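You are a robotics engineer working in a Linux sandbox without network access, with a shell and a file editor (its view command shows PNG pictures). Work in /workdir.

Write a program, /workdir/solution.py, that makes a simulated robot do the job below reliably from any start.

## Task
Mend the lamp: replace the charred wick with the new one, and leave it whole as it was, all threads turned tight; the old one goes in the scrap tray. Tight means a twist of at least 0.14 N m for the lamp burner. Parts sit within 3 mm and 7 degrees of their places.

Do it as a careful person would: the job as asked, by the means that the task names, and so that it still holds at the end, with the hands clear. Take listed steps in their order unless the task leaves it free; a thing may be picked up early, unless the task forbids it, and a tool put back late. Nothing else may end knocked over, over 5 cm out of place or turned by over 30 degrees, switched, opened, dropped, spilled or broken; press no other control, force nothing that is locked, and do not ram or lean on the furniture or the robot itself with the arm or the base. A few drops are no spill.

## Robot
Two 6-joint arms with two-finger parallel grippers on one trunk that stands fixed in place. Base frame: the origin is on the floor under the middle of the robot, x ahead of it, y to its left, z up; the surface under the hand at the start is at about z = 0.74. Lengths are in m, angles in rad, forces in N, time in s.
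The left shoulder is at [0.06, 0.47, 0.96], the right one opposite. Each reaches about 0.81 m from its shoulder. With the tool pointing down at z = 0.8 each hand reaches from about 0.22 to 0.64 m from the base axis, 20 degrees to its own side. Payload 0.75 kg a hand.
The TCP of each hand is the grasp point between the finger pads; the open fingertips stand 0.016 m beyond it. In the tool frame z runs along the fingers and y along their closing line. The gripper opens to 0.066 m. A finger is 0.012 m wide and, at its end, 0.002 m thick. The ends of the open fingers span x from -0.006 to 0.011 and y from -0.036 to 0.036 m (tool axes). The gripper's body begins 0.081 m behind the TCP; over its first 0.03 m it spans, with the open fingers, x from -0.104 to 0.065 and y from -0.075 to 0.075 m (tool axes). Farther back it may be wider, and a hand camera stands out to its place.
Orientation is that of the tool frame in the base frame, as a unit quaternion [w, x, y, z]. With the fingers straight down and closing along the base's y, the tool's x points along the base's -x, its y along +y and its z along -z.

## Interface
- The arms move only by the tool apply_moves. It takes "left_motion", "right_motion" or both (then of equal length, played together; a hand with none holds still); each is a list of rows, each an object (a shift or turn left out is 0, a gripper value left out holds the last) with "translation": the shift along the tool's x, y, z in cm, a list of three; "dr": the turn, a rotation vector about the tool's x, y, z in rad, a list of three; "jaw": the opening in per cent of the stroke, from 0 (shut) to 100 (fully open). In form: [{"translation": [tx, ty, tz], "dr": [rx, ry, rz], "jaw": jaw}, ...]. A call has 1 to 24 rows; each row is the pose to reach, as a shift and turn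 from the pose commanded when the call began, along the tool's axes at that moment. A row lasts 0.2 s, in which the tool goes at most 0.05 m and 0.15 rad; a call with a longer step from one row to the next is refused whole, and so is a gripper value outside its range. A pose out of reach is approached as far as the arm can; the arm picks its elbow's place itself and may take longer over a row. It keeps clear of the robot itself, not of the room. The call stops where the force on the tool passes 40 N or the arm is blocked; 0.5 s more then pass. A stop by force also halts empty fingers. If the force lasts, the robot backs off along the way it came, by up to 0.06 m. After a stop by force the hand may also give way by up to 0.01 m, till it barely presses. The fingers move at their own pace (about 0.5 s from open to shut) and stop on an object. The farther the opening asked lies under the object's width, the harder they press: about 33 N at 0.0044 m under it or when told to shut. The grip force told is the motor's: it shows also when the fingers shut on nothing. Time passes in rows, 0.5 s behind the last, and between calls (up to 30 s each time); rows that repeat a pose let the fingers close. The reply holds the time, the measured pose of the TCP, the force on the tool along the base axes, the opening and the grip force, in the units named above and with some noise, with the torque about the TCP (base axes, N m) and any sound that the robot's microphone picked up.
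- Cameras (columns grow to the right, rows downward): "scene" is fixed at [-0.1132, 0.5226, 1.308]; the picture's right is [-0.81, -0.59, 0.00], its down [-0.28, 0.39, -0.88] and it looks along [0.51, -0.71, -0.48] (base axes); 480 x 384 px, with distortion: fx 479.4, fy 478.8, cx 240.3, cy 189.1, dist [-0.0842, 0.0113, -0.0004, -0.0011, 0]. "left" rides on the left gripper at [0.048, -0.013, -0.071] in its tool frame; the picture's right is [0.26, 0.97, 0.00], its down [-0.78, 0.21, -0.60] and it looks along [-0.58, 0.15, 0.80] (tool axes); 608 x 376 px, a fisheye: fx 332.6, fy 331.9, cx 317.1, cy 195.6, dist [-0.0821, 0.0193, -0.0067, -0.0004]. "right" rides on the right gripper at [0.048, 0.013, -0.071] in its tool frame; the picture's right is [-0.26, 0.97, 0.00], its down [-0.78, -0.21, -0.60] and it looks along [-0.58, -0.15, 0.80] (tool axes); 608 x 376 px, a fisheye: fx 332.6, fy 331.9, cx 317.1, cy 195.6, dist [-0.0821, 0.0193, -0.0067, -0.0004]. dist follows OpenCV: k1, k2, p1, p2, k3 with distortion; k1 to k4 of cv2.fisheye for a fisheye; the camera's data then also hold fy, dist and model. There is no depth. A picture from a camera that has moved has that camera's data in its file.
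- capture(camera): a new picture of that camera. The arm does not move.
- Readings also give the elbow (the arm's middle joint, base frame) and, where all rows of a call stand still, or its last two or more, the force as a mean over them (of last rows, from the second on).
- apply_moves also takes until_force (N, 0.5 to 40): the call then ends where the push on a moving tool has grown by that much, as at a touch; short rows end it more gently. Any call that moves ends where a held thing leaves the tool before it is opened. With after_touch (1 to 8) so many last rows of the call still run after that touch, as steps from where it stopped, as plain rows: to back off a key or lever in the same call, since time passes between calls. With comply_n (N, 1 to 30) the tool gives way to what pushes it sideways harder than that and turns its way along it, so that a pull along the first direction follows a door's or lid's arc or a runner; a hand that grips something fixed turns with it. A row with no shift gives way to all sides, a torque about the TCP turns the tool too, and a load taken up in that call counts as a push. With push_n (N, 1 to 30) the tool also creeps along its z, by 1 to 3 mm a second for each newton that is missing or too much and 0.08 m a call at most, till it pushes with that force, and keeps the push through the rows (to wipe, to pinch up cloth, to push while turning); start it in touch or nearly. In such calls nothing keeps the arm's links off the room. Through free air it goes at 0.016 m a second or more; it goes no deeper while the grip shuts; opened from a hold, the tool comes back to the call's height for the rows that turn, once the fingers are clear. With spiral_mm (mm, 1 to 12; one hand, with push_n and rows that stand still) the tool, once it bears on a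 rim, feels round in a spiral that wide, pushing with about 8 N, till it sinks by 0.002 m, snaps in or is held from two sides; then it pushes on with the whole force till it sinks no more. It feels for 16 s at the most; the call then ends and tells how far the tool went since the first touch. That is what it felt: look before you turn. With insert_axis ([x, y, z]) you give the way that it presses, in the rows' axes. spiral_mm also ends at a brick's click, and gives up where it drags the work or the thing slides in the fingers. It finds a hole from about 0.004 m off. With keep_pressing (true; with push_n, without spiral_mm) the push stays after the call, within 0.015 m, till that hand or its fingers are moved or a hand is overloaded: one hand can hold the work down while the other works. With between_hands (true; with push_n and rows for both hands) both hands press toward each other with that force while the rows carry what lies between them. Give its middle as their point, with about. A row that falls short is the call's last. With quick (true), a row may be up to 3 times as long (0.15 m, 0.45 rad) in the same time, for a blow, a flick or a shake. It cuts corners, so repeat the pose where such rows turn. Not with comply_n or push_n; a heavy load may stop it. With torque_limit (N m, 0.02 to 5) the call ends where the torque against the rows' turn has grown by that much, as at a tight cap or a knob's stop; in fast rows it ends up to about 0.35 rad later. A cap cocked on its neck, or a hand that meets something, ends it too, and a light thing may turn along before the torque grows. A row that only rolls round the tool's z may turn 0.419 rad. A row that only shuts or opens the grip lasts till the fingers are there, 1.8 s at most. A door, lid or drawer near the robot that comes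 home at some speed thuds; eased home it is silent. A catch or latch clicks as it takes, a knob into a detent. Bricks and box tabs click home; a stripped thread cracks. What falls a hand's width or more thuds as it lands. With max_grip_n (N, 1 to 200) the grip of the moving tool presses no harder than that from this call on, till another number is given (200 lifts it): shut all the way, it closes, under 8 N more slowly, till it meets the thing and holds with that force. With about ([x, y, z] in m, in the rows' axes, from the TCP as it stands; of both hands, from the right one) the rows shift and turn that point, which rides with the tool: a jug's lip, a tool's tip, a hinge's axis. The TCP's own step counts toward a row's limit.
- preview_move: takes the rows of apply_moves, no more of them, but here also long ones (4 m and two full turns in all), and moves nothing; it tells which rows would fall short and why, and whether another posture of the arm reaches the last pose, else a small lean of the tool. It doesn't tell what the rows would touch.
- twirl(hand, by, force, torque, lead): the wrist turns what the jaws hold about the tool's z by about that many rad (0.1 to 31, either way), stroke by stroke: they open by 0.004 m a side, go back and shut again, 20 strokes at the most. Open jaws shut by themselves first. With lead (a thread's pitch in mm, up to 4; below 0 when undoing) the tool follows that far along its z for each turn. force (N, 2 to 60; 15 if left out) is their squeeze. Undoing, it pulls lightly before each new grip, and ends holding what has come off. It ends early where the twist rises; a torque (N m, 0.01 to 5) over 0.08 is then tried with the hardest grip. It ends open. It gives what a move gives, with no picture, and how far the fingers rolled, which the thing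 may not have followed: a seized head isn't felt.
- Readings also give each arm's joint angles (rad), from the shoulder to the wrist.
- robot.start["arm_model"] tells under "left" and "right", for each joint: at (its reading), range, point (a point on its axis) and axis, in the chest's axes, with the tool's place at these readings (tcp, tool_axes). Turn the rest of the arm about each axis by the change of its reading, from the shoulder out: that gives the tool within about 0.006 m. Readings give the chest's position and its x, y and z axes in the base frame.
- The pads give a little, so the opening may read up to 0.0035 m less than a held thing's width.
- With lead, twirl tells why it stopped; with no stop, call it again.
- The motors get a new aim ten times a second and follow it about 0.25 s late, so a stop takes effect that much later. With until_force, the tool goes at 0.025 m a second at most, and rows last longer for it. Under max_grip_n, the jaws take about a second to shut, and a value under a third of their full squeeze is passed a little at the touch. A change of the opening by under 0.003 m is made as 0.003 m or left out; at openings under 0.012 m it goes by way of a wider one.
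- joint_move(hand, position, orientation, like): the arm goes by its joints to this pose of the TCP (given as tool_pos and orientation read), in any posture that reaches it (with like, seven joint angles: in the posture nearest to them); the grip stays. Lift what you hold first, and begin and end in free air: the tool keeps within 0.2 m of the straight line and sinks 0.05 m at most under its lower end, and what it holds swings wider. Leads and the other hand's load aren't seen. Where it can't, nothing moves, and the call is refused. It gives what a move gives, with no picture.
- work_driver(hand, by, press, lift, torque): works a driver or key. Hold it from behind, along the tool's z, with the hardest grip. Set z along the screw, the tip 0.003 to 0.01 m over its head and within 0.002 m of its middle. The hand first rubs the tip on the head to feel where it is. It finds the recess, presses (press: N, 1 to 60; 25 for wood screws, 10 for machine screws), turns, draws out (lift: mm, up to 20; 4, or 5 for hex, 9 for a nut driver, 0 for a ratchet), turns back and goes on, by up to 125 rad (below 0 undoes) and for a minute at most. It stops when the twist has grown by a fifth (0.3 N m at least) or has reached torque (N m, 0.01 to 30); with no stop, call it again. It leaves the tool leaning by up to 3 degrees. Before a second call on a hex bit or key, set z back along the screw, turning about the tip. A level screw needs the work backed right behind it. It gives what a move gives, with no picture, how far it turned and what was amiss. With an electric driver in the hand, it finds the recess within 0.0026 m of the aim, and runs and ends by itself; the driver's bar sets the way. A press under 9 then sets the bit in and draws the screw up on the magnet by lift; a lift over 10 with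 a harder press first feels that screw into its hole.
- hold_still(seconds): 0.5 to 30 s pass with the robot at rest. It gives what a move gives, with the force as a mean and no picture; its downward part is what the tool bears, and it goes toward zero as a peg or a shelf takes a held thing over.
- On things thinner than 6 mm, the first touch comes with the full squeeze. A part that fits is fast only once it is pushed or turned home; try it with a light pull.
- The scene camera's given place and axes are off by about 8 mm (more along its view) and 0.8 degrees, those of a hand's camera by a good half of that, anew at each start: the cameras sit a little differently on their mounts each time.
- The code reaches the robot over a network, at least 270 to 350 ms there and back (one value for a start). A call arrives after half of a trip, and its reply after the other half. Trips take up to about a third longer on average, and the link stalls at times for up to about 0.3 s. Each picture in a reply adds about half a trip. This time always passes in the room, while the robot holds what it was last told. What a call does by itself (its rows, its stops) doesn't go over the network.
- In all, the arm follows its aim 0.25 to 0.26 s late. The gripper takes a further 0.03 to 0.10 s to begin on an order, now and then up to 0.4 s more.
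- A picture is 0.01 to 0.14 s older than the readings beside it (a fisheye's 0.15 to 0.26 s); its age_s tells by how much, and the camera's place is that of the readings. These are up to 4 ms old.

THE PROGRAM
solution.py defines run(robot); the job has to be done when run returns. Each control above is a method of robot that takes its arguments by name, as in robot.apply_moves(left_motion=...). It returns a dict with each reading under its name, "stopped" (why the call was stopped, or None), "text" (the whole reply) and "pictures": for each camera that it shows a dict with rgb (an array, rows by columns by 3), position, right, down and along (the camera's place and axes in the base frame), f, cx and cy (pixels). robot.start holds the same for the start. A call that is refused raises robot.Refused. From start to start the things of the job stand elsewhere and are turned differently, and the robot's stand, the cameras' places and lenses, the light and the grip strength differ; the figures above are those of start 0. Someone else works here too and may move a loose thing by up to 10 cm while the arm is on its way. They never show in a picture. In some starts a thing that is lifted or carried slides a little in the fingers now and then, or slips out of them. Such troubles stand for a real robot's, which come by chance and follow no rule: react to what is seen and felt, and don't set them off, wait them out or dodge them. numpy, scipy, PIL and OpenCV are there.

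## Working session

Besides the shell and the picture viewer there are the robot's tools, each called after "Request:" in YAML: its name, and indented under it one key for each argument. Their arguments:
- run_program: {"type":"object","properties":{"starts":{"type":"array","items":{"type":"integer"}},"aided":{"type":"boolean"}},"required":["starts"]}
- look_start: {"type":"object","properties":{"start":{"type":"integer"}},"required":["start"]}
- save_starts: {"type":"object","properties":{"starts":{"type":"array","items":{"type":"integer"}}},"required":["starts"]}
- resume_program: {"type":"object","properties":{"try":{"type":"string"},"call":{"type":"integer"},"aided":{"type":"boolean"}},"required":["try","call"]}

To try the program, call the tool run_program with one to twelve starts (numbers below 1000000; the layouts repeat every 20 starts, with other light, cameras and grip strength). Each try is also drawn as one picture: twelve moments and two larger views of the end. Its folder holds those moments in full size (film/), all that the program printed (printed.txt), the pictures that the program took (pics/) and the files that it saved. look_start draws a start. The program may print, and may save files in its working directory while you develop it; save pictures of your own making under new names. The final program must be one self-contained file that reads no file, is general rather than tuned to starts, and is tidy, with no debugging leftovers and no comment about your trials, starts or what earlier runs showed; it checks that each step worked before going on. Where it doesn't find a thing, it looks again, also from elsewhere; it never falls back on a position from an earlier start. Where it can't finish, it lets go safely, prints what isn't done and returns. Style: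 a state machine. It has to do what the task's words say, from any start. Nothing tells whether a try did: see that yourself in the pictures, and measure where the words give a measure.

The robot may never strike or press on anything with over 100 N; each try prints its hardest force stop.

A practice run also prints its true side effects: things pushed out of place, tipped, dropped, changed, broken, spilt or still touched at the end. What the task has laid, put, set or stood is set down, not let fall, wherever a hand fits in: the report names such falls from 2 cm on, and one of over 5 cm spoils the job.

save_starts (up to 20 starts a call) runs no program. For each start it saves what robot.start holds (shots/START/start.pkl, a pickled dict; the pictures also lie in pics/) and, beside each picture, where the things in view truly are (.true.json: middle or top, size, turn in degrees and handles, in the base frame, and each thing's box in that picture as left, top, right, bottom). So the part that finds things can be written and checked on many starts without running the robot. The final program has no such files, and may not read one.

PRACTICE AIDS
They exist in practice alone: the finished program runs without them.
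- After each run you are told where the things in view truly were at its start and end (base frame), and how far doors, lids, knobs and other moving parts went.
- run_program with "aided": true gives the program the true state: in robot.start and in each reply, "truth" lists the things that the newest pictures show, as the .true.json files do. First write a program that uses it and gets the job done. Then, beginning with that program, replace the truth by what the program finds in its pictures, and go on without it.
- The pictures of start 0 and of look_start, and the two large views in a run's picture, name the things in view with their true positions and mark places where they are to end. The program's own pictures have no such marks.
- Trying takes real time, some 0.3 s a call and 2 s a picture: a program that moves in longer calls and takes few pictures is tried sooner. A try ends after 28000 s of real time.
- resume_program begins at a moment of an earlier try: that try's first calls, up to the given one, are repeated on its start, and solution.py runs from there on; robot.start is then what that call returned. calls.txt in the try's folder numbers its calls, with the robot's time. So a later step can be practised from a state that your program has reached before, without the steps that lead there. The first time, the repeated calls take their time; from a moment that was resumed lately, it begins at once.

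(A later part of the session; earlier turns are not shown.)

```bash
cd /workdir && ls && ls src dev runs && cat build.py && cat src/a_head.py src/b_shapes.py src/c_view.py
```

```text
build.py
dev
pics
runs
shots
solution.py
src
start0
view
dev:
ba.py
ba2.py
col.pkl
col.py
dbg.py
e1.py
e2.py
e3.py
e4.py
e5.py
e6.py
e7.py
fing.pkl
fing.py
g_v1.py
geo.py
kin.py
lay.py
lg.py
lib.py
list.py
load.py
m2.py
mk.py
mont.py
off.pkl
off.py
off2.py
p6.py
p7.py
pv.py
s1.py
s2.py
set1.py
sor.py
t1.py
t2.py
tr.sh
v1.py
v2.py
vis.py

runs:
002_start7
003_start7
004_start7
005_start7
006_start7
007_start14
007_start6
007_start7
008_start7
009_start7
010_start14
010_start7
011_start14
012_start14
013_start14
014_start14
015_start16
016_start1
016_start15
016_start16
016_start8

src:
a_head.py
b_shapes.py
c_view.py
d_spot.py
e_arm.py
f_world.py
g_job.py
import sys,glob,re
mode=sys.argv[1]
files=sorted(glob.glob('src/*.py'))
src=''.join(open(f).read() for f in files)
if mode=='final':
    src=''.join(l for l in src.splitlines(True) if '#DBG' not in l)
else:
    rp=repr(('/workdir/runs/%s/log.pkl'%sys.argv[2],int(sys.argv[3]))) if len(sys.argv)>3 else 'None'
    src+=open('dev/dbg.py').read()+'REPLAY = '+rp+'\n'
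open('solution.py','w').write(src); compile(src,'solution.py','exec'); print(len(src.splitlines()),'lines')
"""Mend the paraffin lamp: old wick out and into the scrap tray, new wick in, all put back.

The program is a state machine (class Mender). It sees with the two hand cameras: a thing is
first spotted by its colours and then measured by fitting its outline to the picture's edges.
Each camera is calibrated on its own fingers, and the joints' zero errors are worked out from
the things seen standing on the table. Lengths are in m unless marked mm; a pose is a 4 x 4
matrix, and a part's z is its axis, with the origin in its underside.
"""
from collections import namedtuple

import cv2
import numpy as np
from scipy.ndimage import gaussian_filter1d, maximum_filter1d
from scipy.spatial.transform import Rotation

TABLE_Z = 0.74
UP = np.array([0.0, 0.0, 1.0])
TURN = 2 * np.pi


class Trouble(Exception):
    """A step did not work as planned."""


# ---------------------------------------------------------------- geometry

def unit(v):
    return v / (np.linalg.norm(v, axis=-1, keepdims=True) + 1e-12)


def rot(vector):
    return cv2.Rodrigues(np.asarray(vector, float))[0]


def rotvec(matrix):
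    return Rotation.from_matrix(matrix).as_rotvec()


def pose(place=(0, 0, 0), axes=np.eye(3)):
    T = np.eye(4)
    T[:3, :3], T[:3, 3] = axes, place
    return T


def true_axes(columns):
    u, _, v = np.linalg.svd(np.array(columns, float).T)
    return u @ v


def inv(T):
    return pose(-T[:3, 3] @ T[:3, :3], T[:3, :3].T)


def mapped(T, points):
    return points @ T[:3, :3].T + T[:3, 3]


def raised(T, height):
    return pose(height * UP) @ T


def nudged(T, change):
    """T shifted by change[:3] and turned about its own origin by change[3:]."""
    return pose(T[:3, 3] + change[:3], rot(change[3:]) @ T[:3, :3])


def change_between(A, B):
    return np.r_[B[:3, 3] - A[:3, 3], rotvec(B[:3, :3] @ A[:3, :3].T)]


def turn_onto(a, b):
    """The smallest turn that takes direction a to direction b."""
    normal = np.cross(a, b)
    return rot(unit(normal) * np.arctan2(np.linalg.norm(normal), a @ b))


def lean(T):
    return np.arccos(np.clip(T[2, 2], -1, 1))


def doubt(point, shift, tilt):
    """Covariance of a pose at point that may be shifted, and tilted about the frame's origin."""
    spread = np.diag(np.r_[np.broadcast_to(shift, 3), np.broadcast_to(tilt, 3)])
    spread[:3, 3:] = np.cross(spread[3:, 3:], point).T
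    return spread @ spread.T


# ---------------------------------------------------------------- the things' shapes

TABLE, RED, GREEN, BRASS, WHITE, CHAR, GLASS, STEEL = range(8)
COLOURS = np.array([(115, 135, 165), (170, 50, 45), (60, 130, 70), (150, 105, 30),
                    (220, 215, 205), (45, 40, 40), (180, 180, 175), (180, 180, 180)])


def wick_profile(cloth):
    return [(7.4, 0, BRASS, 0), (14, 0, BRASS, 1), (14, 3.1, BRASS, 1), (10.5, 3.1, cloth, 1),
            (10.5, 31, cloth, 1), (9.6, 32, cloth, 0), (7.4, 32, cloth, 1), (7.4, 0, cloth, 0)]


# Corners of each part's section: radius and height in mm, the material from there on, and
# whether the corner shows as an edge.
PROFILES = {
    'foot': [(0, 0, RED, 0), (56, 0, RED, 1), (56, 5.8, RED, 1), (44.3, 11.9, RED, 0),
             (52, 21.9, RED, 1), (52, 37.9, RED, 1), (42, 49, RED, 1), (16.9, 53.4, BRASS, 0),
             (16.9, 60.8, BRASS, 1), (15.4, 62, BRASS, 0), (6.6, 62, BRASS, 0),
             (6.6, 92, BRASS, 1), (5.4, 92, BRASS, 1), (5.4, 62, BRASS, 0), (0, 62, BRASS, 0)],
    'old wick': wick_profile(CHAR),
    'new wick': wick_profile(WHITE),
    'burner': [(17.5, 0, BRASS, 0), (21, 0, BRASS, 1), (21, 11.9, BRASS, 0), (26, 11.9, BRASS, 1),
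               (26, 29.1, BRASS, 1), (25, 29.1, BRASS, 0), (22.8, 27, BRASS, 1),
               (22.8, 15, BRASS, 0), (13, 15, BRASS, 0), (13, 33, BRASS, 1), (11.1, 33, BRASS, 1),
               (11.1, 11.8, BRASS, 1), (17.5, 11, BRASS, 0), (17.5, 0, BRASS, 0)],
    'chimney': [(19, 0, GLASS, 0), (22, 0, GLASS, 1), (22, 20, GLASS, 0), (29, 42, GLASS, 0),
                (29, 46, GLASS, 1), (17.3, 74, GLASS, 0), (22, 74, GLASS, 0), (22, 75.3, GLASS, 1),
                (17.1, 75.3, GLASS, 1), (17.1, 126, GLASS, 1), (14.5, 126, GLASS, 1),
                (14.5, 0, GLASS, 0)],
    'shade': [(57, 0, GREEN, 0), (59, 0, GREEN, 1), (59, 2.65, GREEN, 1), (20.9, 30.2, GREEN, 1),
              (20.9, 42, GREEN, 1), (17.9, 42, GREEN, 1), (17.9, 28.3, GREEN, 1),
              (57, 0, GREEN, 0)],
}
# Height of each part's underside over the table in the whole lamp.
SEATS = {'foot': 0.0, 'old wick': 0.062, 'new wick': 0.062, 'burner': 0.054, 'chimney': 0.069,
         'shade': 0.119}
THREAD, LEAD = 2 * TURN, 0.002 / TURN       # the burner's thread: its angle, and its rise per rad


class Round:
    """Turned parts, put together as in the lamp, with the burner undone by so many rad."""

    def __init__(self, parts, undone=0.0):
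        rows = []
        self.seats = {part: SEATS[part] - SEATS[parts[0]] + (part == 'burner') * LEAD * undone
                      for part in parts}
        for part in parts:
            base = np.array([0, self.seats[part]])
            for a, b in zip(PROFILES[part], PROFILES[part][1:]):
                rows.append((np.array(a[:2]) / 1000 + base, np.array(b[:2]) / 1000 + base, *a[2:]))
        self.start, self.end, self.material, self.sharp = map(np.array, zip(*rows))
        self.along = unit(self.end - self.start)
        self.normal = self.along[:, ::-1] * [1, -1]
        self.level = (self.normal * self.start).sum(1)
        self.low = np.minimum(self.start, self.end) - 1e-6
        self.high = np.maximum(self.start, self.end) + 1e-6
        self.radius, self.height = self.high.max(0)
        self.section = np.vstack([self.start, (self.start + self.end) / 2])

    def cast(self, eye, rays):
        """How far each ray goes till it meets the shape, and the material there."""
        nr, nz = self.normal.T
        k, dz = self.level - nz * eye[2], rays[:, 2:] * nz
        a = nr ** 2 * (rays[:, :2] ** 2).sum(1)[:, None] - dz ** 2
        b = nr ** 2 * (rays[:, :2] @ eye[:2])[:, None] + k * dz
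        c = nr ** 2 * (eye[:2] @ eye[:2]) - k ** 2
        square = np.where(np.abs(nr) < 1e-6, 0, b * b - a * c)
        root, a = np.sqrt(np.maximum(square, 0)), np.where(np.abs(a) < 1e-12, 1e-12, a)
        reach = np.full(a.shape, np.inf)
        for t in ((-b - root) / a, (-b + root) / a):
            z = eye[2] + t * rays[:, 2:]
            r = np.hypot(eye[0] + t * rays[:, :1], eye[1] + t * rays[:, 1:2])
            hit = ((square >= 0) & (t > 0) & (z >= self.low[:, 1]) & (z <= self.high[:, 1])
                   & (r >= self.low[:, 0]) & (r <= self.high[:, 0]))
            reach = np.minimum(reach, np.where(hit, t, np.inf))
        nearest = reach.min(1)
        return nearest, np.where(np.isfinite(nearest), self.material[reach.argmin(1)], TABLE)

    def outline(self, eye, step):
        """Points and tangents of the rims and silhouette lines that can be seen from eye."""
        marks = []
        for i in np.flatnonzero(self.sharp):
            count = max(16, int(TURN * self.start[i, 0] / step))
            marks += [(i, 0, TURN * k / count, 1) for k in range(count)]
        off_axis, bearing = np.hypot(eye[0], eye[1]), np.arctan2(eye[1], eye[0])
        for i, (nr, nz) in enumerate(self.normal):
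            k = self.level[i] - nz * eye[2]
            if nr > 0.05 and abs(k) < nr * off_axis:
                half = np.arccos(k / (nr * off_axis))
                length = np.linalg.norm(self.end[i] - self.start[i])
                count = int(length * off_axis / np.linalg.norm(eye) / step)
                marks += [(i, (j + 0.5) / count, bearing + side * half, 0)
                          for j in range(count) for side in (-1, 1)]
        i, share, angle, rim = np.array(marks).T
        i, rim = i.astype(int), rim[:, None] > 0
        section = self.start[i] + share[:, None] * (self.end - self.start)[i]
        out = np.stack([np.cos(angle), np.sin(angle), 0 * angle], 1)
        points = section[:, :1] * out + section[:, 1:] * UP
        slope = self.along[i, :1] * out + self.along[i, 1:] * UP
        sight = points + np.where(rim, 0, 1e-4) * out - eye
        seen = self.cast(eye, unit(sight))[0] > np.linalg.norm(sight, axis=1) - 4e-4
        return points[seen], np.where(rim, np.cross(UP, out), slope)[seen]

    def bands(self):
        """For each stretch of the section, points on the two circles that bound it."""
        angle = np.linspace(0, TURN, 36, endpoint=False)
        ring = np.stack([np.cos(angle), np.sin(angle), 0 * angle], 1)
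        return [np.vstack([r * ring + z * UP for r, z in ends])
                for ends in zip(self.start, self.end)]


class Tray:
    """The scrap tray, which looks like a block of steel."""
    corners = np.array([(-0.045, -0.035, 0), (0.045, 0.035, 0.022)])
    radius, height, floor = 0.055, 0.022, 0.004
    section = np.array([(radius, height)])

    def cast(self, eye, rays):
        planes = (self.corners[:, None] - eye) / (rays + 1e-12)
        enter, leave = planes.min(0).max(1), planes.max(0).min(1)
        return np.where(enter < leave, enter, np.inf), np.where(enter < leave, STEEL, TABLE)


# ---------------------------------------------------------------- pictures

# A finger in mm in the tool frame, y counted from its pad: three edges to calibrate on (each
# with its number of points and the side on which the finger lies), and two hulls that hold it.
FINGER_EDGES = [((7.77, -0.07, 16), (-2.02, -0.07, 16), np.linspace(0.2, 0.8, 8), 1),
                ((-2.02, -0.07, 16), (-22.2, 5.56, -40), np.linspace(0.04, 1, 36), 1),
                ((7.77, 2.11, 16), (15.04, 17.67, -20), np.linspace(0.04, 1, 30), -1)]
FINGER_HULLS = [
    [(7.8, 0, 16), (-2, 0, 16), (7.8, 2.2, 16), (-2, 2.2, 16), (-22.2, 5.6, -40), (15, 17.7, -20),
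     (19, 26, -40), (19, 3, -40), (-22, 26, -40)],
    [(x, y, z) for x, z in ((14, -25), (26, -38), (30, -50), (-28, -55), (-22, -40))
     for y in (3, 30)]]


def on_finger(points_mm, width, side):
    return (np.array(points_mm) / 1000 + [0, width / 2, 0]) * [1, side, 1]


def sample(image, pixels):
    """The image's values at pixels, an array of shape (rows, columns, 2)."""
    return cv2.remap(image, pixels.astype(np.float32), None, cv2.INTER_LINEAR,
                     borderMode=cv2.BORDER_REPLICATE)


def best_peak(offsets, strength, weight):
    """For each row of strength, where its local peak of most weight lies, and its index."""
    peaks = np.zeros(strength.shape, bool)
    peaks[:, 1:-1] = (strength[:, 1:-1] >= strength[:, :-2]) & (strength[:, 1:-1] > strength[:, 2:])
    rows = np.arange(len(strength))
    i = np.clip(np.argmax(np.where(peaks, weight, -1), 1), 1, len(offsets) - 2)
    a, b, c = (strength[rows, i + k] for k in (-1, 0, 1))
    fraction = np.clip(0.5 * (a - c) / np.minimum(a - 2 * b + c, -1e-6), -1, 1)
    return offsets[i] + 0.5 * fraction, (rows, i), peaks[rows, i]


class View:
    """A hand camera's picture. Points and rays are in the tool frame."""

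    def __init__(self, picture, mount, width):
        self.image = np.asarray(picture['rgb'], np.float32)
        self.mount, self.width = mount, width
        self.focal = np.array([picture['f'], picture['fy']])
        self.centre = np.array([picture['cx'], picture['cy']])
        self.lens = np.r_[np.array(picture['dist'])[::-1], 1]
        self.usable = np.zeros(self.image.shape[:2], np.uint8)
        cv2.circle(self.usable, tuple(int(c) for c in self.centre), int(0.94 * picture['f']), 1, -1)
        self.usable[:3], self.usable[-3:], self.usable[:, :3], self.usable[:, -3:] = 0, 0, 0, 0
        for side in (-1, 1):
            for hull in FINGER_HULLS:
                corners = on_finger(hull, width, side)
                share = np.linspace(0, 1, 8)[:, None, None, None]
                self.hide((share * corners + (1 - share) * corners[:, None]).reshape(-1, 3))

    def hide(self, points):
        """Leave out the part of the picture that the points span."""
        hull = cv2.convexHull(np.round(self.project(points)).astype(np.int32))
        cv2.fillConvexPoly(self.usable, hull, 0)
        cv2.polylines(self.usable, [hull], True, 0, 7)

    def shows(self, pixels):
        limit = np.array(self.usable.shape[::-1]) - 1
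        ij = np.clip(np.round(pixels).astype(int), 0, limit)
        return self.usable[ij[..., 1], ij[..., 0]] > 0

    def bent(self, angle):
        return angle * np.polyval(self.lens, angle * angle)

    def project(self, points):
        p = mapped(inv(self.mount), points)
        r = np.hypot(p[..., 0], p[..., 1]) + 1e-12
        scale = self.bent(np.minimum(np.arctan2(r, p[..., 2]), 1.4)) / r
        return p[..., :2] * scale[..., None] * self.focal + self.centre

    def rays(self, pixels):
        m = (pixels - self.centre) / self.focal
        r = np.linalg.norm(m, axis=-1, keepdims=True) + 1e-12
        angles = np.linspace(0, 1.3, 300)
        angle = np.interp(r, self.bent(angles), angles)
        return np.concatenate([m * np.sin(angle) / r, np.cos(angle)], -1) @ self.mount[:3, :3].T

    def project_edges(self, points, tangents):
        """Pixels and normals in the picture of points on edges."""
        pixels = self.project(points)
        return pixels, unit(self.project(points + 1e-4 * tangents) - pixels)[:, ::-1] * [1, -1]

    def edge_motion(self, points, normals, pivot):
        """How edge points move across their edges as they are nudged about pivot."""
        pixels = self.project(points)
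        push = np.stack([((self.project(points + 1e-6 * e) - pixels) * normals).sum(1) / 1e-6
                         for e in np.eye(3)], 1)
        return np.hstack([push, np.cross(points - pivot, push)])

    def across(self, pixels, normals, reach):
        """Offsets along the normals, and the colours a pixel before and behind each."""
        offsets = np.arange(-reach - 1, reach + 1.01, 0.5)
        line = pixels[:, None] + offsets[:, None] * normals[:, None]
        aside = 1.2 * normals[:, None, ::-1] * [-1, 1]
        colours = sum(sample(self.image, line + k * aside) for k in (-1, 0, 1)) / 3
        return offsets[2:-2], colours[:, :-4], colours[:, 4:]


def calibrate_mount(picture, mount, width):
    """The camera's true pose on the hand, from where it sees the edges of the fingers."""
    points, tangents = [], []
    for side in (-1, 1):
        for a, b, shares, sense in FINGER_EDGES:
            a, b = on_finger([a, b], width, side)
            points += list(a + shares[:, None] * (b - a))
            tangents += [-side * sense * unit(b - a)] * len(shares)
    points, tangents = np.array(points), np.array(tangents)
    view = View(picture, mount, width)
    dark = ((view.image.max(-1) < 110) & (np.ptp(view.image, axis=-1) < 25)).astype(np.float32)
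    normals = view.project_edges(points, tangents)[1]
    rng, shift = np.random.default_rng(0), np.zeros(3)
    for spread, blur in ((0.005, 3), (0.0015, 1.5), (0.0005, 1)):
        soft, step = cv2.GaussianBlur(dark, (0, 0), blur), 1.5 * blur * normals
        shifts = shift + spread * rng.normal(size=(3000, 3))
        pixels = view.project(points - shifts[:, None])
        shift = shifts[(sample(soft, pixels - step) - sample(soft, pixels + step)).sum(1).argmax()]
    change, prior = np.r_[shift, 0, 0, 0], np.diag(np.repeat([0.004, 0.005], 3) ** -2)
    for reach, spread in ((8, 4), (5, 3), (4, 2), (3, 2), (3, 2)):
        view.mount = nudged(mount, change)
        pixels, normals = view.project_edges(points, tangents)
        offsets, inner, outer = view.across(pixels, normals, reach)
        strength = (np.linalg.norm(outer - inner, axis=-1) * (inner.max(-1) < 130)
                    * (outer.sum(-1) > inner.sum(-1) - 10))
        miss, at, found = best_peak(offsets, strength, np.minimum(strength, 60)
                                    * np.exp(-0.5 * (offsets / spread) ** 2))
        weight = 4 * found * (strength[at] > 20) / (1 + (4 * miss / spread) ** 2)
        motion = -view.edge_motion(points, normals, view.mount[:3, 3])
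        change += np.linalg.solve(motion.T * weight @ motion + prior,
                                  motion.T @ (weight * miss) - prior @ change)
    return nudged(mount, change)


# ---------------------------------------------------------------- measuring by edges

Fit = namedtuple('Fit', 'pose information support points')


def log_colour(colours):
    logs = np.log(colours + 15.0)
    return logs - 0.75 * logs.mean(-1, keepdims=True)


def expected_edges(view, shape, T):
    """Pixels, normals, colour steps and motion of the edges that shape shows at pose T."""
    eye = mapped(inv(T), view.mount[:3, 3])
    step = 3 * np.linalg.norm(eye - shape.height / 2 * UP) / view.focal[0]
    points, tangents = shape.outline(eye, step)
    points = mapped(T, points)
    pixels, normals = view.project_edges(points, tangents @ T[:3, :3].T)
    seen = view.shows(pixels)
    points, pixels, normals = points[seen], pixels[seen], normals[seen]
    before, behind = (shape.cast(eye, view.rays(pixels + k * normals) @ T[:3, :3])[1]
                      for k in (-1.2, 1.2))
    steps = log_colour(COLOURS[behind]) - log_colour(COLOURS[before])
    return pixels, normals, steps, view.edge_motion(points, normals, T[:3, 3])


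def edge_evidence(view, pixels, normals, steps, reach):
    """Along each normal: offsets, contrast, and how well it suits the expected edge (0 to 1)."""
    offsets, a, b = view.across(pixels, normals, reach)
    contrast = np.linalg.norm(b - a, axis=-1)
    relative = contrast / ((a + b).mean(-1) / 2 + 40)
    likeness = (unit(log_colour(b) - log_colour(a)) * unit(steps)[:, None]).sum(-1)
    likeness = np.where(steps.any(1)[:, None], np.clip(2 * likeness, 0, 1), 0.6)
    return offsets, contrast, likeness * relative ** 2 / (relative ** 2 + 0.04)


def measure(view, shape, guess, covariance):
    """Fit the shape's outline to the picture, starting at guess. None if it is out of sight."""
    rng, prior = np.random.default_rng(0), np.linalg.inv(covariance)
    change = np.zeros(6)
    for scale in (1.0, 0.1):
        edges = expected_edges(view, shape, nudged(guess, change))
        if len(edges[0]) < 30:
            return None
        some = rng.permutation(len(edges[0]))[:400]
        pixels, normals, steps, motion = (e[some] for e in edges)
        search, best = scale * covariance, np.zeros(6)
        spread = np.sqrt((motion @ search * motion).sum(1).mean())
        offsets, _, evidence = edge_evidence(view, pixels, normals, steps,
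                                             int(np.clip(3.5 * spread, 6, 50)))
        for count in [1500] + [600] * 6:
            spread = np.sqrt((motion @ search * motion).sum(1).mean())
            soft = gaussian_filter1d(evidence, max(1.0, 0.5 * spread), axis=1)
            soft[:, [0, -1]] = 0
            tries = best + rng.normal(size=(count, 6)) @ np.linalg.cholesky(search).T
            at = np.clip(np.round(2 * (tries @ motion.T - offsets[0])), 0, len(offsets) - 1)
            score = (soft[np.arange(len(pixels)), at.astype(int)].mean(1)
                     - 0.002 * ((change + tries) @ prior * (change + tries)).sum(1))
            elite = tries[np.argsort(-score)[:25]]
            best, search = elite[:8].mean(0), 1.5 * np.cov(elite.T) + 0.1 * search
        change += best
    for spread in (2.0, 1.5, 1.0, 1.0):
        pixels, normals, steps, motion = expected_edges(view, shape, nudged(guess, change))
        if len(pixels) < 30:
            return None
        offsets, contrast, evidence = edge_evidence(view, pixels, normals, steps, 4)
        miss, at, found = best_peak(offsets, contrast,
                                    evidence * np.exp(-0.5 * (offsets / spread) ** 2))
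        weight = found * evidence[at] / (1 + (2 * miss / spread) ** 2)
        information = motion.T * weight @ motion / 4
        change += np.linalg.solve(information + prior,
                                  motion.T @ (weight * miss) / 4 - prior @ change)
    return Fit(nudged(guess, change), information, weight.mean(), len(weight))
```

```bash
cd /workdir && cat src/d_spot.py src/e_arm.py
```

```text
# ---------------------------------------------------------------- spotting by colours

def grid(xs, ys):
    """Points at table height, as an array of shape (len(xs), len(ys), 3)."""
    return np.stack(np.meshgrid(xs, ys, [TABLE_Z], indexing='ij'), -1)[:, :, 0]


TILE = 0.05
TILES = grid(np.arange(0.175, 0.7, TILE), np.arange(-0.425, 0.5, TILE)).reshape(-1, 3)


def ramp(x, zero, one):
    return np.clip((x - zero) / (one - zero), 0, 1)


def likenesses(view):
    """For each material, how much each pixel looks like it. The blue table sets the balance."""
    r, g, b = np.moveaxis(view.image + 6, -1, 0)
    logs = np.log([r / g, b / g, (r + g + b) / 3])
    table = (logs[1] - logs[0] > 0.2) & (logs[2] > 4.25) & (view.usable > 0)
    balance = np.median(logs[:, table], 1) if table.sum() > 500 else np.array([-0.18, 0.14, 5.0])
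    red, blue, light = logs - balance[:, None, None]
    table = ramp(red - blue, 0.24, 0.14) * ramp(np.abs(red + blue), 0.25, 0.15)
    grey = ramp(np.hypot(red - 0.22, blue + 0.2), 0.32, 0.18) * (1 - table)
    painted = [ramp(red, 0.4, 0.65) * ramp(blue, -0.65, -0.4),
               ramp(red, 0.1, -0.1) * ramp(blue, -0.2, -0.35)]
    brass = ramp(red, 0.1, 0.25) * ramp(blue, -0.27, -0.45)
    maps = np.array([table * ramp(light, -1.2, -0.8), *painted,
                     np.maximum(brass, 0.6 * (1 - table - sum(painted))),       # it may glare
                     grey * ramp(light, -0.9, -0.3),
                     ramp(red, 0.05, 0.2) * ramp(red, 0.8, 0.6) * ramp(light, -0.4, -0.8),
                     grey * ramp(light, -0.5, -0.1),
                     grey])
    return np.where(view.usable > 0, maps, 0.25)


def pattern(shape, eye):
    """Points that the shape shows to eye and a fringe of table round it, with their materials
    and the groups that they form: one for each material, and four for the fringe."""
    middle = shape.height / 2 * UP
    sight = middle - eye
    across = unit(np.cross(sight, [0.01, 0, 1]))
    half = 1.4 * np.hypot(shape.radius, shape.height / 2)
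    u, v = np.mgrid[-half:half:25j, -half:half:25j].reshape(2, -1, 1)
    rays = unit(sight + u * across + v * unit(np.cross(sight, across)))
    reach, materials = shape.cast(eye, rays)
    hit = np.isfinite(reach)
    near = cv2.dilate(hit.reshape(25, 25).astype(np.uint8), np.ones((5, 5), np.uint8)).ravel() > 0
    points = eye + rays * np.where(hit, reach, np.linalg.norm(sight))[:, None]
    groups = np.where(hit, materials, -(u > 0)[:, 0].astype(int) - 2 * (v > 0)[:, 0])[near]
    return points[near], materials[near], groups[:, None] == np.unique(groups)


def spot(view, tool, shape, stances, centres=TILES, span=TILE):
    """Scores and poses, best first, at which shape suits the picture's colours.

    Each stance (a pose on the table's origin) is tried in a square of span round each centre.
    """
    maps, back, found = likenesses(view), inv(tool), []
    eye = mapped(tool, view.mount[:3, 3])
    count = 12 if shape.radius < 0.03 else 7
    offsets = span * ((np.arange(count) + 0.5) / count - 0.5)
    shifts = grid(offsets, offsets).reshape(-1, 3) * [1, 1, 0]
    for centre in centres:
        ij = np.round(view.project(mapped(back, centre + shifts + shape.height / 2 * UP)))
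        if np.linalg.norm(centre - eye) > 0.6 or not view.shows(ij).any():
            continue
        for stance in stances:
            T = pose(centre) @ stance
            points, materials, groups = pattern(shape, mapped(inv(T), eye))
            pixels = view.project(mapped(back, mapped(T, points) + shifts[:, None]))
            ij = np.clip(np.round(pixels).astype(int), 0, np.array(maps.shape[:0:-1]) - 1)
            suits = maps[materials, ij[..., 1], ij[..., 0]]
            sizes = groups.sum(0)
            scores = np.exp(np.average(np.log(suits @ groups / sizes + 0.02), 1, np.sqrt(sizes)))
            found.append((scores.max(), pose(shifts[scores.argmax()]) @ T))
    return sorted(found, key=lambda entry: -entry[0])


# ---------------------------------------------------------------- the arms

JOINTS = [0, 1, 3, 4, 5, 6]         # the third entry of the readings is not a joint
ROLL = np.array([0, 0, 0, 0, 0, 1.0])
SWING = np.array([0.02, 0, 0, 0.025, 0, 0])     # run-up for joints that a descent leaves still
STROKE, FINGERTIP = 0.066, 0.016
WRIST_TO_TCP, EASY_REACH = 0.2, 0.585
BODY = [(x, y, -0.081) for x in np.linspace(-0.104, 0.065, 8) for y in np.linspace(-0.075, 0.075, 7)]


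class Halted(Trouble):
    """A move ended early."""


class Arm:
    """One arm. q holds its joint readings, and q + error are the true angles.

    Friction keeps each joint behind its command, so the command leads the goal by a bias and,
    in the direction of motion, a dead band; both are learnt from the moves in free air.
    """

    def __init__(self, robot, name):
        start, model = robot.start, robot.start['arm_model'][name]
        chest = pose(start['chest position'], true_axes(start['chest axes']))
        self.robot, self.name = robot, name
        self.zero, self.limits = np.array(model['at'])[JOINTS], np.array(model['range'])[JOINTS]
        self.pivots = mapped(chest, np.array(model['point'])[JOINTS])
        self.axes = unit(np.array(model['axis'])[JOINTS]) @ chest[:3, :3].T
        self.zero_tool = chest @ pose(model['tcp'], true_axes(model['tool_axes']))
        self.shoulder = self.pivots[1]
        self.error, self.bias = np.zeros(6), np.zeros(6)
        self.band = np.array([0.0035, 0.011, 0.009, 0.003, 0.003, 0.005])
        self.note(start)
        self.goal, self.command = self.q, self.q
        picture = start['pictures'][name]
        camera = pose(picture['position'], true_axes([picture[k] for k in ('right', 'down', 'along')]))
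        self.mount = calibrate_mount(picture, inv(self.tool) @ camera, self.width)
        self.side = np.sign(self.shoulder[1])
        self.load, self.hold = None, None       # the thing held, and its pose in the tool frame

    # kinematics

    def forward(self, q):
        """The tool's pose and Jacobian at joint angles q."""
        T, axes, pivots = np.eye(4), [], []
        for axis, pivot, angle in zip(self.axes, self.pivots, q - self.zero):
            axes.append(T[:3, :3] @ axis)
            pivots.append(mapped(T, pivot))
            turn = rot(axis * angle)
            T = T @ pose(pivot - turn @ pivot, turn)
        T = T @ self.zero_tool
        return T, np.hstack([np.cross(axes, T[:3, 3] - np.array(pivots)), axes]).T

    def solve(self, target, seed=None):
        """The readings at which the tool is truly at target."""
        q = (self.goal if seed is None else seed) + self.error
        for _ in range(60):
            T, jacobian = self.forward(q)
            miss = change_between(T, target)
            if np.abs(miss).max() < 1e-6:
                return q - self.error
            step = np.linalg.lstsq(jacobian, miss, rcond=None)[0]
            q = np.clip(q + step * min(1, 0.2 / np.abs(step).max()), *self.limits.T)
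        raise Trouble(f'the {self.name} hand cannot reach {np.round(target[:3, 3], 2)}')

    @property
    def tool(self):
        return self.forward(self.q + self.error)[0]

    @property
    def aim(self):
        return self.forward(self.goal + self.error)[0]

    @property
    def yaw(self):
        return self.side * self.goal[5]

    def outward(self, place):
        return unit((place - self.shoulder) * [1, 1, 0])

    def stretch(self, T):
        """How far the wrist would be beyond easy reach with the tool at T."""
        return np.linalg.norm(mapped(T, -WRIST_TO_TCP * UP) - self.shoulder) - EASY_REACH

    def pointing(self, place, pitch=0.0, yaw=0.0):
        """The tool at place, fingers down but for a pitch away from the shoulder."""
        out = rot(yaw * UP) @ self.outward(place)
        y, z = np.cross(UP, out), np.sin(pitch) * out - np.cos(pitch) * UP
        return pose(place, np.array([np.cross(y, z), y, z]).T)

    def eased(self, target):
        """The target, pitched away from the shoulder as far as easy reach calls for."""
        axis = np.cross(self.outward(target[:3, 3]), UP)
        for pitch in np.arange(0, 1.0, 0.02):
            T = nudged(target, np.r_[0, 0, 0, pitch * axis])
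            if self.stretch(T) < 0:
                break
        return T

    def pitch_for(self, *places):
        return max(np.pi - lean(self.eased(self.pointing(place))) for place in places)

    def bearing(self, place, yaw=0.0):
        """The tool's pose that puts the load upright at place."""
        axes = self.pointing(place, 0, yaw)[:3, :3]
        axes = turn_onto(axes @ self.hold[:3, 2], UP) @ axes
        return pose(place - axes @ self.hold[:3, 3], axes)

    def bulk(self, width):
        """Points all over the hand and its load, in the tool frame."""
        points = [BODY] + [on_finger(hull, width, side) for hull in FINGER_HULLS for side in (-1, 1)]
        if self.load:
            points += [mapped(self.hold, band[::3]) for band in self.load.shape.bands()]
        return np.vstack(points)

    @property
    def sag(self):
        """How far the tool is held up over its aim."""
        return self.tool[2, 3] - self.aim[2, 3]

    # readings

    def note(self, reply):
        place, quaternion, angles, force, torque, self.width = (
            reply[f'{self.name}_{key}'] for key in
            ('tool_pos', 'orientation', 'joint angles', 'force', 'torque', 'gripper_width'))
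        q = np.array(angles)[JOINTS]
        T, jacobian = self.forward(q)
        miss = change_between(T, pose(place, Rotation.from_quat(np.roll(quaternion, -1)).as_matrix()))
        weighted = jacobian.T / np.repeat([0.00012, 0.001], 3) ** 2
        self.q = q + np.linalg.solve(weighted @ jacobian + np.eye(6) / 0.0005 ** 2, weighted @ miss)
        self.lift, self.twist = force[2], T[:3, 2] @ torque

    def look(self, reply=None):
        reply = reply or self.robot.capture(camera=self.name)
        return View(reply['pictures'][self.name], self.mount, self.width)

    # motion

    def send(self, commands, **options):
        """Run through the joint commands, one a row. Returns why it was stopped, if it was."""
        for first in range(0, len(commands), 24):
            batch, back = commands[first:first + 24], inv(self.forward(self.command)[0])
            steps = [back @ self.forward(q)[0] for q in batch]
            rows = [{'translation': list(100 * T[:3, 3]), 'dr': list(rotvec(T[:3, :3]))}
                    for T in steps]
            stopped = self.play(rows, **options)
            if stopped:
                return stopped
            self.command = batch[-1]
        return None

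    def play(self, rows, **options):
        reply = self.robot.apply_moves(**{self.name + '_motion': rows}, **options)
        self.note(reply)
        if reply['stopped']:
            trace('  stopped:', reply['stopped'])  #DBG
            self.goal, self.command = self.q, self.q
        elif 'out of reach' in reply['text']:
            trace('  out of reach', reply['text'][-200:])  #DBG
            self.goal, self.command = self.q, self.q + self.command - self.goal
            return 'out of reach'
        return reply['stopped']

    def follow(self, goals, free=True):
        """Pass through joint goals; free tells that nothing is touched on the way."""
        lead, commands = self.command - self.goal, []
        for before, goal in zip([self.goal] + goals, goals):
            way = np.sign(goal - before) * (np.abs(goal - before) > 0.0015)
            lead = np.where(way, self.bias + way * self.band, lead)
            commands.append(goal + lead)
        stopped = self.send(commands)
        if stopped:
            raise Halted(stopped)
        self.goal = goals[-1]
        if free:
            short = np.clip(self.goal - self.q, -0.015, 0.015) * np.abs(way)
            self.bias += 0.45 * short
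            self.band += 0.12 * short * way

    def way(self, A, B, step):
        """Poses in a straight line from A to B, on which the wrist never rolls through its stop."""
        a, b = (rotvec(self.pointing(T[:3, 3])[:3, :3].T @ T[:3, :3]) for T in (A, B))
        line = (B - A)[:3, 3]
        length = np.linalg.norm(line)
        count = int(max(length / step, (np.linalg.norm(b - a) + length / 0.27) / 0.11)) + 1
        return [self.pointing(A[:3, 3] + share * line) @ pose(axes=rot(a + share * (b - a)))
                for share in np.arange(1, count + 1) / count]

    def move(self, *targets, step=0.03, free=True):
        goals = [self.goal]
        for A, B in zip((self.aim,) + targets, targets):
            for T in self.way(A, B, step):
                goals.append(self.solve(T, goals[-1]))
        self.follow(goals[1:], free)

    def shift(self, height, step=0.009, free=False):
        self.move(raised(self.aim, height), step=step, free=free)

    def unload(self):
        """Stop pressing down, without drawing the hand up."""
        lead = self.command - self.goal
        goal = self.solve(raised(self.aim, max(0, self.sag) + 0.002))
        if not self.send([goal + lead]):
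            self.goal = goal

    def run_up(self, target):
        """The pose from which settle comes down on target."""
        return self.forward(self.solve(raised(target, 0.02)) + SWING + self.error)[0]

    def settle(self, target, tolerance, point=(0, 0, 0)):
        """Come down on target, always by the same way, till point (tool frame) is in its place."""
        point = np.array(point, float)
        for attempt in range(10):
            self.move(self.run_up(target))
            self.move(target, step=0.009)
            miss = mapped(self.tool, point) - mapped(target, point)
            trace('  settle', miss * 1e3)  #DBG
            if np.linalg.norm(miss * [1, 1, 0.3]) < tolerance * (1 + 0.1 * attempt):
                return

    def roll(self, turn, pace=0.4, **options):
        """Roll the tool, anticlockwise as seen from above. Returns why it was stopped, if it was."""
        count = int(abs(turn) / pace) + 1
        rows = [{'dr': [0, 0, -turn * min(i / count, 1)]} for i in range(1, count + 3)]
        stopped = self.play(rows, **options)
        if not stopped:
            self.goal, self.command = (q + self.side * turn * ROLL for q in (self.goal, self.command))
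        return stopped

    def jaws(self, width, force=200):
        self.play([{'jaw': 100 * width / STROKE}], max_grip_n=force)


class Calibration:
    """Works out the joints' zero errors, and where things stand, from all that has been seen."""
    PRIOR = np.diag(np.array([0.026, 0.017, 0.02, 0.06, 0.03, 0.035] * 2) ** -2)

    def __init__(self, arms):
        self.arms, self.sightings, self.places = arms, [], []

    def add(self, arm, fit, thing):
        """Take in a sighting of a thing that stands upright, and bring its pose up to date."""
        covariance = np.linalg.inv(fit.information + np.diag(np.repeat([0.02, 0.3], 3) ** -2))
        while True:
            fresh = thing.mark is None
            if fresh:
                thing.mark = len(self.places)
                self.places.append((arm.tool @ fit.pose)[:3, 3])
                self.places[-1][2] = thing.pose[2, 3]
            self.sightings.append((arm, arm.q, fit.pose, covariance, thing.mark))
            if self.adjust(arm) < 16 or fresh:
                break
            self.sightings.pop()
            thing.mark = None
        thing.pose = pose(self.places[thing.mark], thing.pose[:3, :3])

    def adjust(self, now):
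        """Least squares that favour sightings from near the present pose; the last one's misfit."""
        here = now.tool
        for _ in range(3):
            size = 12 + 2 * len(self.places)
            normal, right = 1e-3 * np.eye(size), np.zeros(size)
            normal[:12, :12] = self.PRIOR
            right[:12] = -self.PRIOR @ np.concatenate([arm.error for arm in self.arms])
            for arm, q, seen, covariance, mark in self.sightings:
                T, jacobian = arm.forward(q + arm.error)
                place, axis = (T @ seen)[:3, 3], (T @ seen)[:3, 2]
                miss = np.r_[self.places[mark] - place, np.cross(axis, UP)[:2]]
                slope, first = np.zeros((5, size)), 6 * self.arms.index(arm)
                slope[:3, first:first + 6] = jacobian[:3] + np.cross(jacobian[3:].T, place - T[:3, 3]).T
                slope[3:, first:first + 6] = jacobian[3:5]
                slope[:2, 12 + 2 * mark:14 + 2 * mark] = -np.eye(2)
                turn = np.kron(np.eye(2), T[:3, :3])[:5]
                away = np.linalg.norm(T[:3, 3] - here[:3, 3]) + 0.05 * np.linalg.norm(T - here)
                slack = 1 + 20 * min(away, 0.15)
                weight = np.linalg.inv(turn @ covariance @ turn.T
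                                       + np.diag(slack * np.repeat([0.0004, 0.003], [3, 2])) ** 2)
                misfit = miss @ weight @ miss
                weight /= np.sqrt(1 + misfit / 8)
                normal += slope.T @ weight @ slope
                right += slope.T @ weight @ miss
            step = np.linalg.solve(normal, right)
            for arm, change in zip(self.arms, step[:12].reshape(2, 6)):
                arm.error = arm.error + change
            for place, change in zip(self.places, step[12:].reshape(-1, 2)):
                place[:2] += change
        return misfit
```

```bash
cd /workdir && cat src/f_world.py
```

```text
# ---------------------------------------------------------------- what is on the table

SURE = 0.23                         # support of a fit from which on a thing counts as seen
CELL = 0.005
CELLS = grid(np.arange(0.1, 0.75, CELL), np.arange(-0.5, 0.5, CELL))
PLATFORM_X, PLATFORM_Z = 0.175, 0.82        # the front upper edge of the robot's own trunk


def distance(points, place):
    return np.linalg.norm(points[..., :2] - place[:2], axis=-1)


class Thing:
    """The tray, or parts that sit on each other. Its pose is None while it is held or lost."""

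    def __init__(self, parts):
        self.pose = self.mark = self.last_seen = None
        self.become(parts)

    def become(self, parts, undone=0.0):
        self.parts, self.name, self.undone = parts, parts[0], undone
        self.shape = Tray() if self.name == 'tray' else Round(parts, undone)

    @property
    def place(self):
        return self.pose[:3, 3]

    def seat_of(self, name):
        return self.place + self.shape.seats.get(name, SEATS[name]) * UP

    def forget(self):
        if self.pose is not None:
            self.last_seen = self.place
        self.pose = self.mark = None


class World:
    """Where the things stand and where the table is bare, as far as the pictures have shown."""

    def __init__(self, arms):
        self.arms, self.calibration, self.glimpses = arms, Calibration(arms), []
        self.lamp = Thing(['foot', 'old wick', 'burner', 'chimney', 'shade'])
        self.tray = Thing(['tray'])
        self.things = [self.lamp, Thing(['new wick']), self.tray]

    def host(self, name):
        return next(thing for thing in self.things if name in thing.parts)

    def standing(self, but=None):
        return [thing for thing in self.things if thing.pose is not None and thing is not but]

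    def lost(self):
        loads = [arm.load for arm in self.arms]
        return [thing for thing in self.things if thing.pose is None and thing not in loads]

    def split(self, name):
        """Make a part of the lamp, with what sits on it, a thing of its own."""
        at = self.lamp.parts.index(name)
        self.things.append(Thing(self.lamp.parts[at:]))
        self.lamp.become(self.lamp.parts[:at])
        self.things[-1].last_seen, self.lamp.mark = self.lamp.place, None
        return self.things[-1]

    def join(self, thing):
        self.things.remove(thing)
        self.lamp.become(self.lamp.parts + thing.parts, THREAD * (thing.name == 'burner'))

    # seeing

    def note_table(self, arm, view):
        self.glimpses.append((arm, arm.q, view, likenesses(view)[TABLE] > 0.5))

    def see(self, arm, view, thing, shift):
        """Measure the thing about where it is thought to be. False if it is not there."""
        if thing is self.tray:
            return self.find_tray(arm, view, [thing.place])
        guess = inv(arm.tool) @ thing.pose
        fit = measure(view, thing.shape, guess, doubt(guess[:3, 3], shift, 4 * shift))
        return self.accept(arm, fit, thing)

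    def accept(self, arm, fit, thing):
        if fit is None or fit.support < SURE:
            trace('  not seen', thing.name, fit and fit.support)  #DBG
            return False
        old = thing.place.copy()  #DBG
        self.calibration.add(arm, fit, thing)
        trace('  seen', arm.name[0], thing.name, fit.support, fit.points, 'moved', (thing.place - old)[:2] * 1e3, 'res', ((arm.tool @ fit.pose)[:3, 3] - thing.place) * 1e3, np.degrees((arm.tool @ fit.pose)[:2, 2]), 'err', (thing.place - true_at(thing.name))[:2] * 1e3, 'mark', thing.mark)  #DBG
        return True

    def find(self, arm, view, thing):
        """Search the whole picture for the thing. False if it is not there."""
        if thing is self.tray:
            return self.find_tray(arm, view, TILES)
        for score, T in spot(view, arm.tool, thing.shape, [pose()])[:3]:
            if score > 0.5:
                fit = measure(view, thing.shape, inv(arm.tool) @ T, doubt(0 * UP, 0.006, 0.05))
                trace('  spotted', thing.name, score, fit and fit.support, T[:2, 3], true_at(thing.name)[:2])  #DBG
                if fit and fit.support > 0.15 and score + fit.support > 0.85:
                    thing.pose = T
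                    self.accept(arm, fit, thing)
                    return True
        return False

    def find_tray(self, arm, view, centres):
        best = (0, None)
        turns = np.arange(6) * np.pi / 6
        for span in (TILE, 0.014):
            stances = [pose(axes=rot(turn * UP)) for turn in turns]
            best = max([(0, None)] + spot(view, arm.tool, self.tray.shape, stances, centres, span),
                       key=lambda entry: entry[0])
            if best[1] is None:
                return False
            centres = [best[1][:3, 3]]
            turns = rotvec(best[1][:3, :3])[2] + np.linspace(-0.26, 0.26, 5)
        trace('  tray', arm.name[0], best[0], 'err', (best[1][:3, 3] - true_at('tray'))[:2] * 1e3, 'yaw', np.degrees(rotvec(best[1][:3, :3])[2]) % 180, TRUTH.get('scrap tray', {}).get('yaw', 0) % 180)  #DBG
        if best[0] > 0.7:
            self.tray.pose = best[1]
        return best[0] > 0.7

    # room

    def room(self):
        """For each cell, how far it lies within the bare table; below zero outside of it."""
        bare = np.zeros(CELLS.shape[:2], np.uint8)
        for arm, q, view, table in self.glimpses:
            tool = arm.forward(q + arm.error)[0]
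            i, j = np.moveaxis(np.round(view.project(mapped(inv(tool), CELLS))).astype(int), -1, 0)
            near = np.linalg.norm(CELLS - tool[:3, 3], axis=-1) < 0.5
            bare |= near & table[np.clip(j, 0, len(table) - 1), np.clip(i, 0, table.shape[1] - 1)]
        bare = cv2.medianBlur(bare, 3)
        inside, outside = (cv2.distanceTransform(m, cv2.DIST_L2, 5) for m in (bare, 1 - bare))
        return CELL * (inside - outside)

    def free_spot(self, thing, reaches):
        """A bare place for thing, near the lamp but clear of all; reaches holds (arm, range)."""
        room, radius = self.room(), thing.shape.radius
        cost = distance(CELLS, self.lamp.place) + 5 * (np.maximum(0, radius + 0.03 - room)
                                                       + np.maximum(0, 0.27 - CELLS[..., 0]))
        barred = (room < radius / 2 + 0.015) | (CELLS[..., 0] < 0.24)
        for other in self.standing(thing):
            gap = distance(CELLS, other.place) - radius - other.shape.radius
            tall = max(thing.shape.height, other.shape.height) > 0.1 and other is not self.lamp
            cost += 4 * np.maximum(0, (0.09 if tall else 0.045) - gap)
            barred |= gap < 0.015
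        for arm, limit in reaches:
            cost += 3 * np.maximum(0, distance(CELLS, arm.shoulder) - 0.54)
            barred |= distance(CELLS, arm.shoulder) > limit
        if barred.all():
            raise Trouble(f'no bare place for the {thing.name} is known')
        save_room(room, cost, barred)  #DBG
        return CELLS[~barred][cost[~barred].argmin()]

    def headroom(self, arm, poses):
        """For each pose, how high the TCP has to be for hand and load to pass over everything."""
        bulk = arm.bulk(arm.width)
        points = np.array([mapped(T, bulk) - T[2, 3] * UP for T in poses])
        tops = np.where(points[..., 0] < PLATFORM_X + 0.015, PLATFORM_Z, TABLE_Z + 0.02)
        for thing in self.standing() + self.lost():
            near = thing.pose is None or distance(points, thing.place) < thing.shape.radius + 0.025
            tops = np.maximum(tops, near * (TABLE_Z + thing.shape.height))
        return (tops - points[..., 2]).max(1) + 0.015

    def roomiest(self, arm, poses, width, host=None):
        """The index of the pose that best combines clearance, easy reach and a plain posture."""
        bulk, room = arm.bulk(width), self.room()

        def cost(T):
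            points = mapped(T, bulk)
            gaps = [np.maximum(points[:, 0] - PLATFORM_X, points[:, 2] - PLATFORM_Z).min()]
            for thing in self.standing(host):
                radii, heights = thing.shape.section.T[..., None]
                gaps.append(np.maximum(distance(points, thing.place) - radii,
                                       points[:, 2] - TABLE_Z - heights).min())
            ahead = points[:len(BODY)][points[:len(BODY), 0] > T[0, 3]]
            i, j = np.clip((ahead - CELLS[0, 0])[:, :2] / CELL, 0, np.array(room.shape) - 1).T
            slope = (ahead[:, 2] - TABLE_Z + 1.5 * np.maximum(room[i.astype(int), j.astype(int)], -0.1))
            turn = rotvec(T[:3, :3] @ arm.pointing(T[:3, 3])[:3, :3].T)
            return (60 * np.maximum(0, 0.02 - np.array(gaps)).sum()
                    + 10 * max(0, 0.02 - slope.min(initial=1))
                    + 100 * max(0, arm.stretch(raised(T, 0.05)))
                    + np.linalg.norm(turn * [1, 1, 0.5]))

        return np.argmin([cost(T) for T in poses])
```

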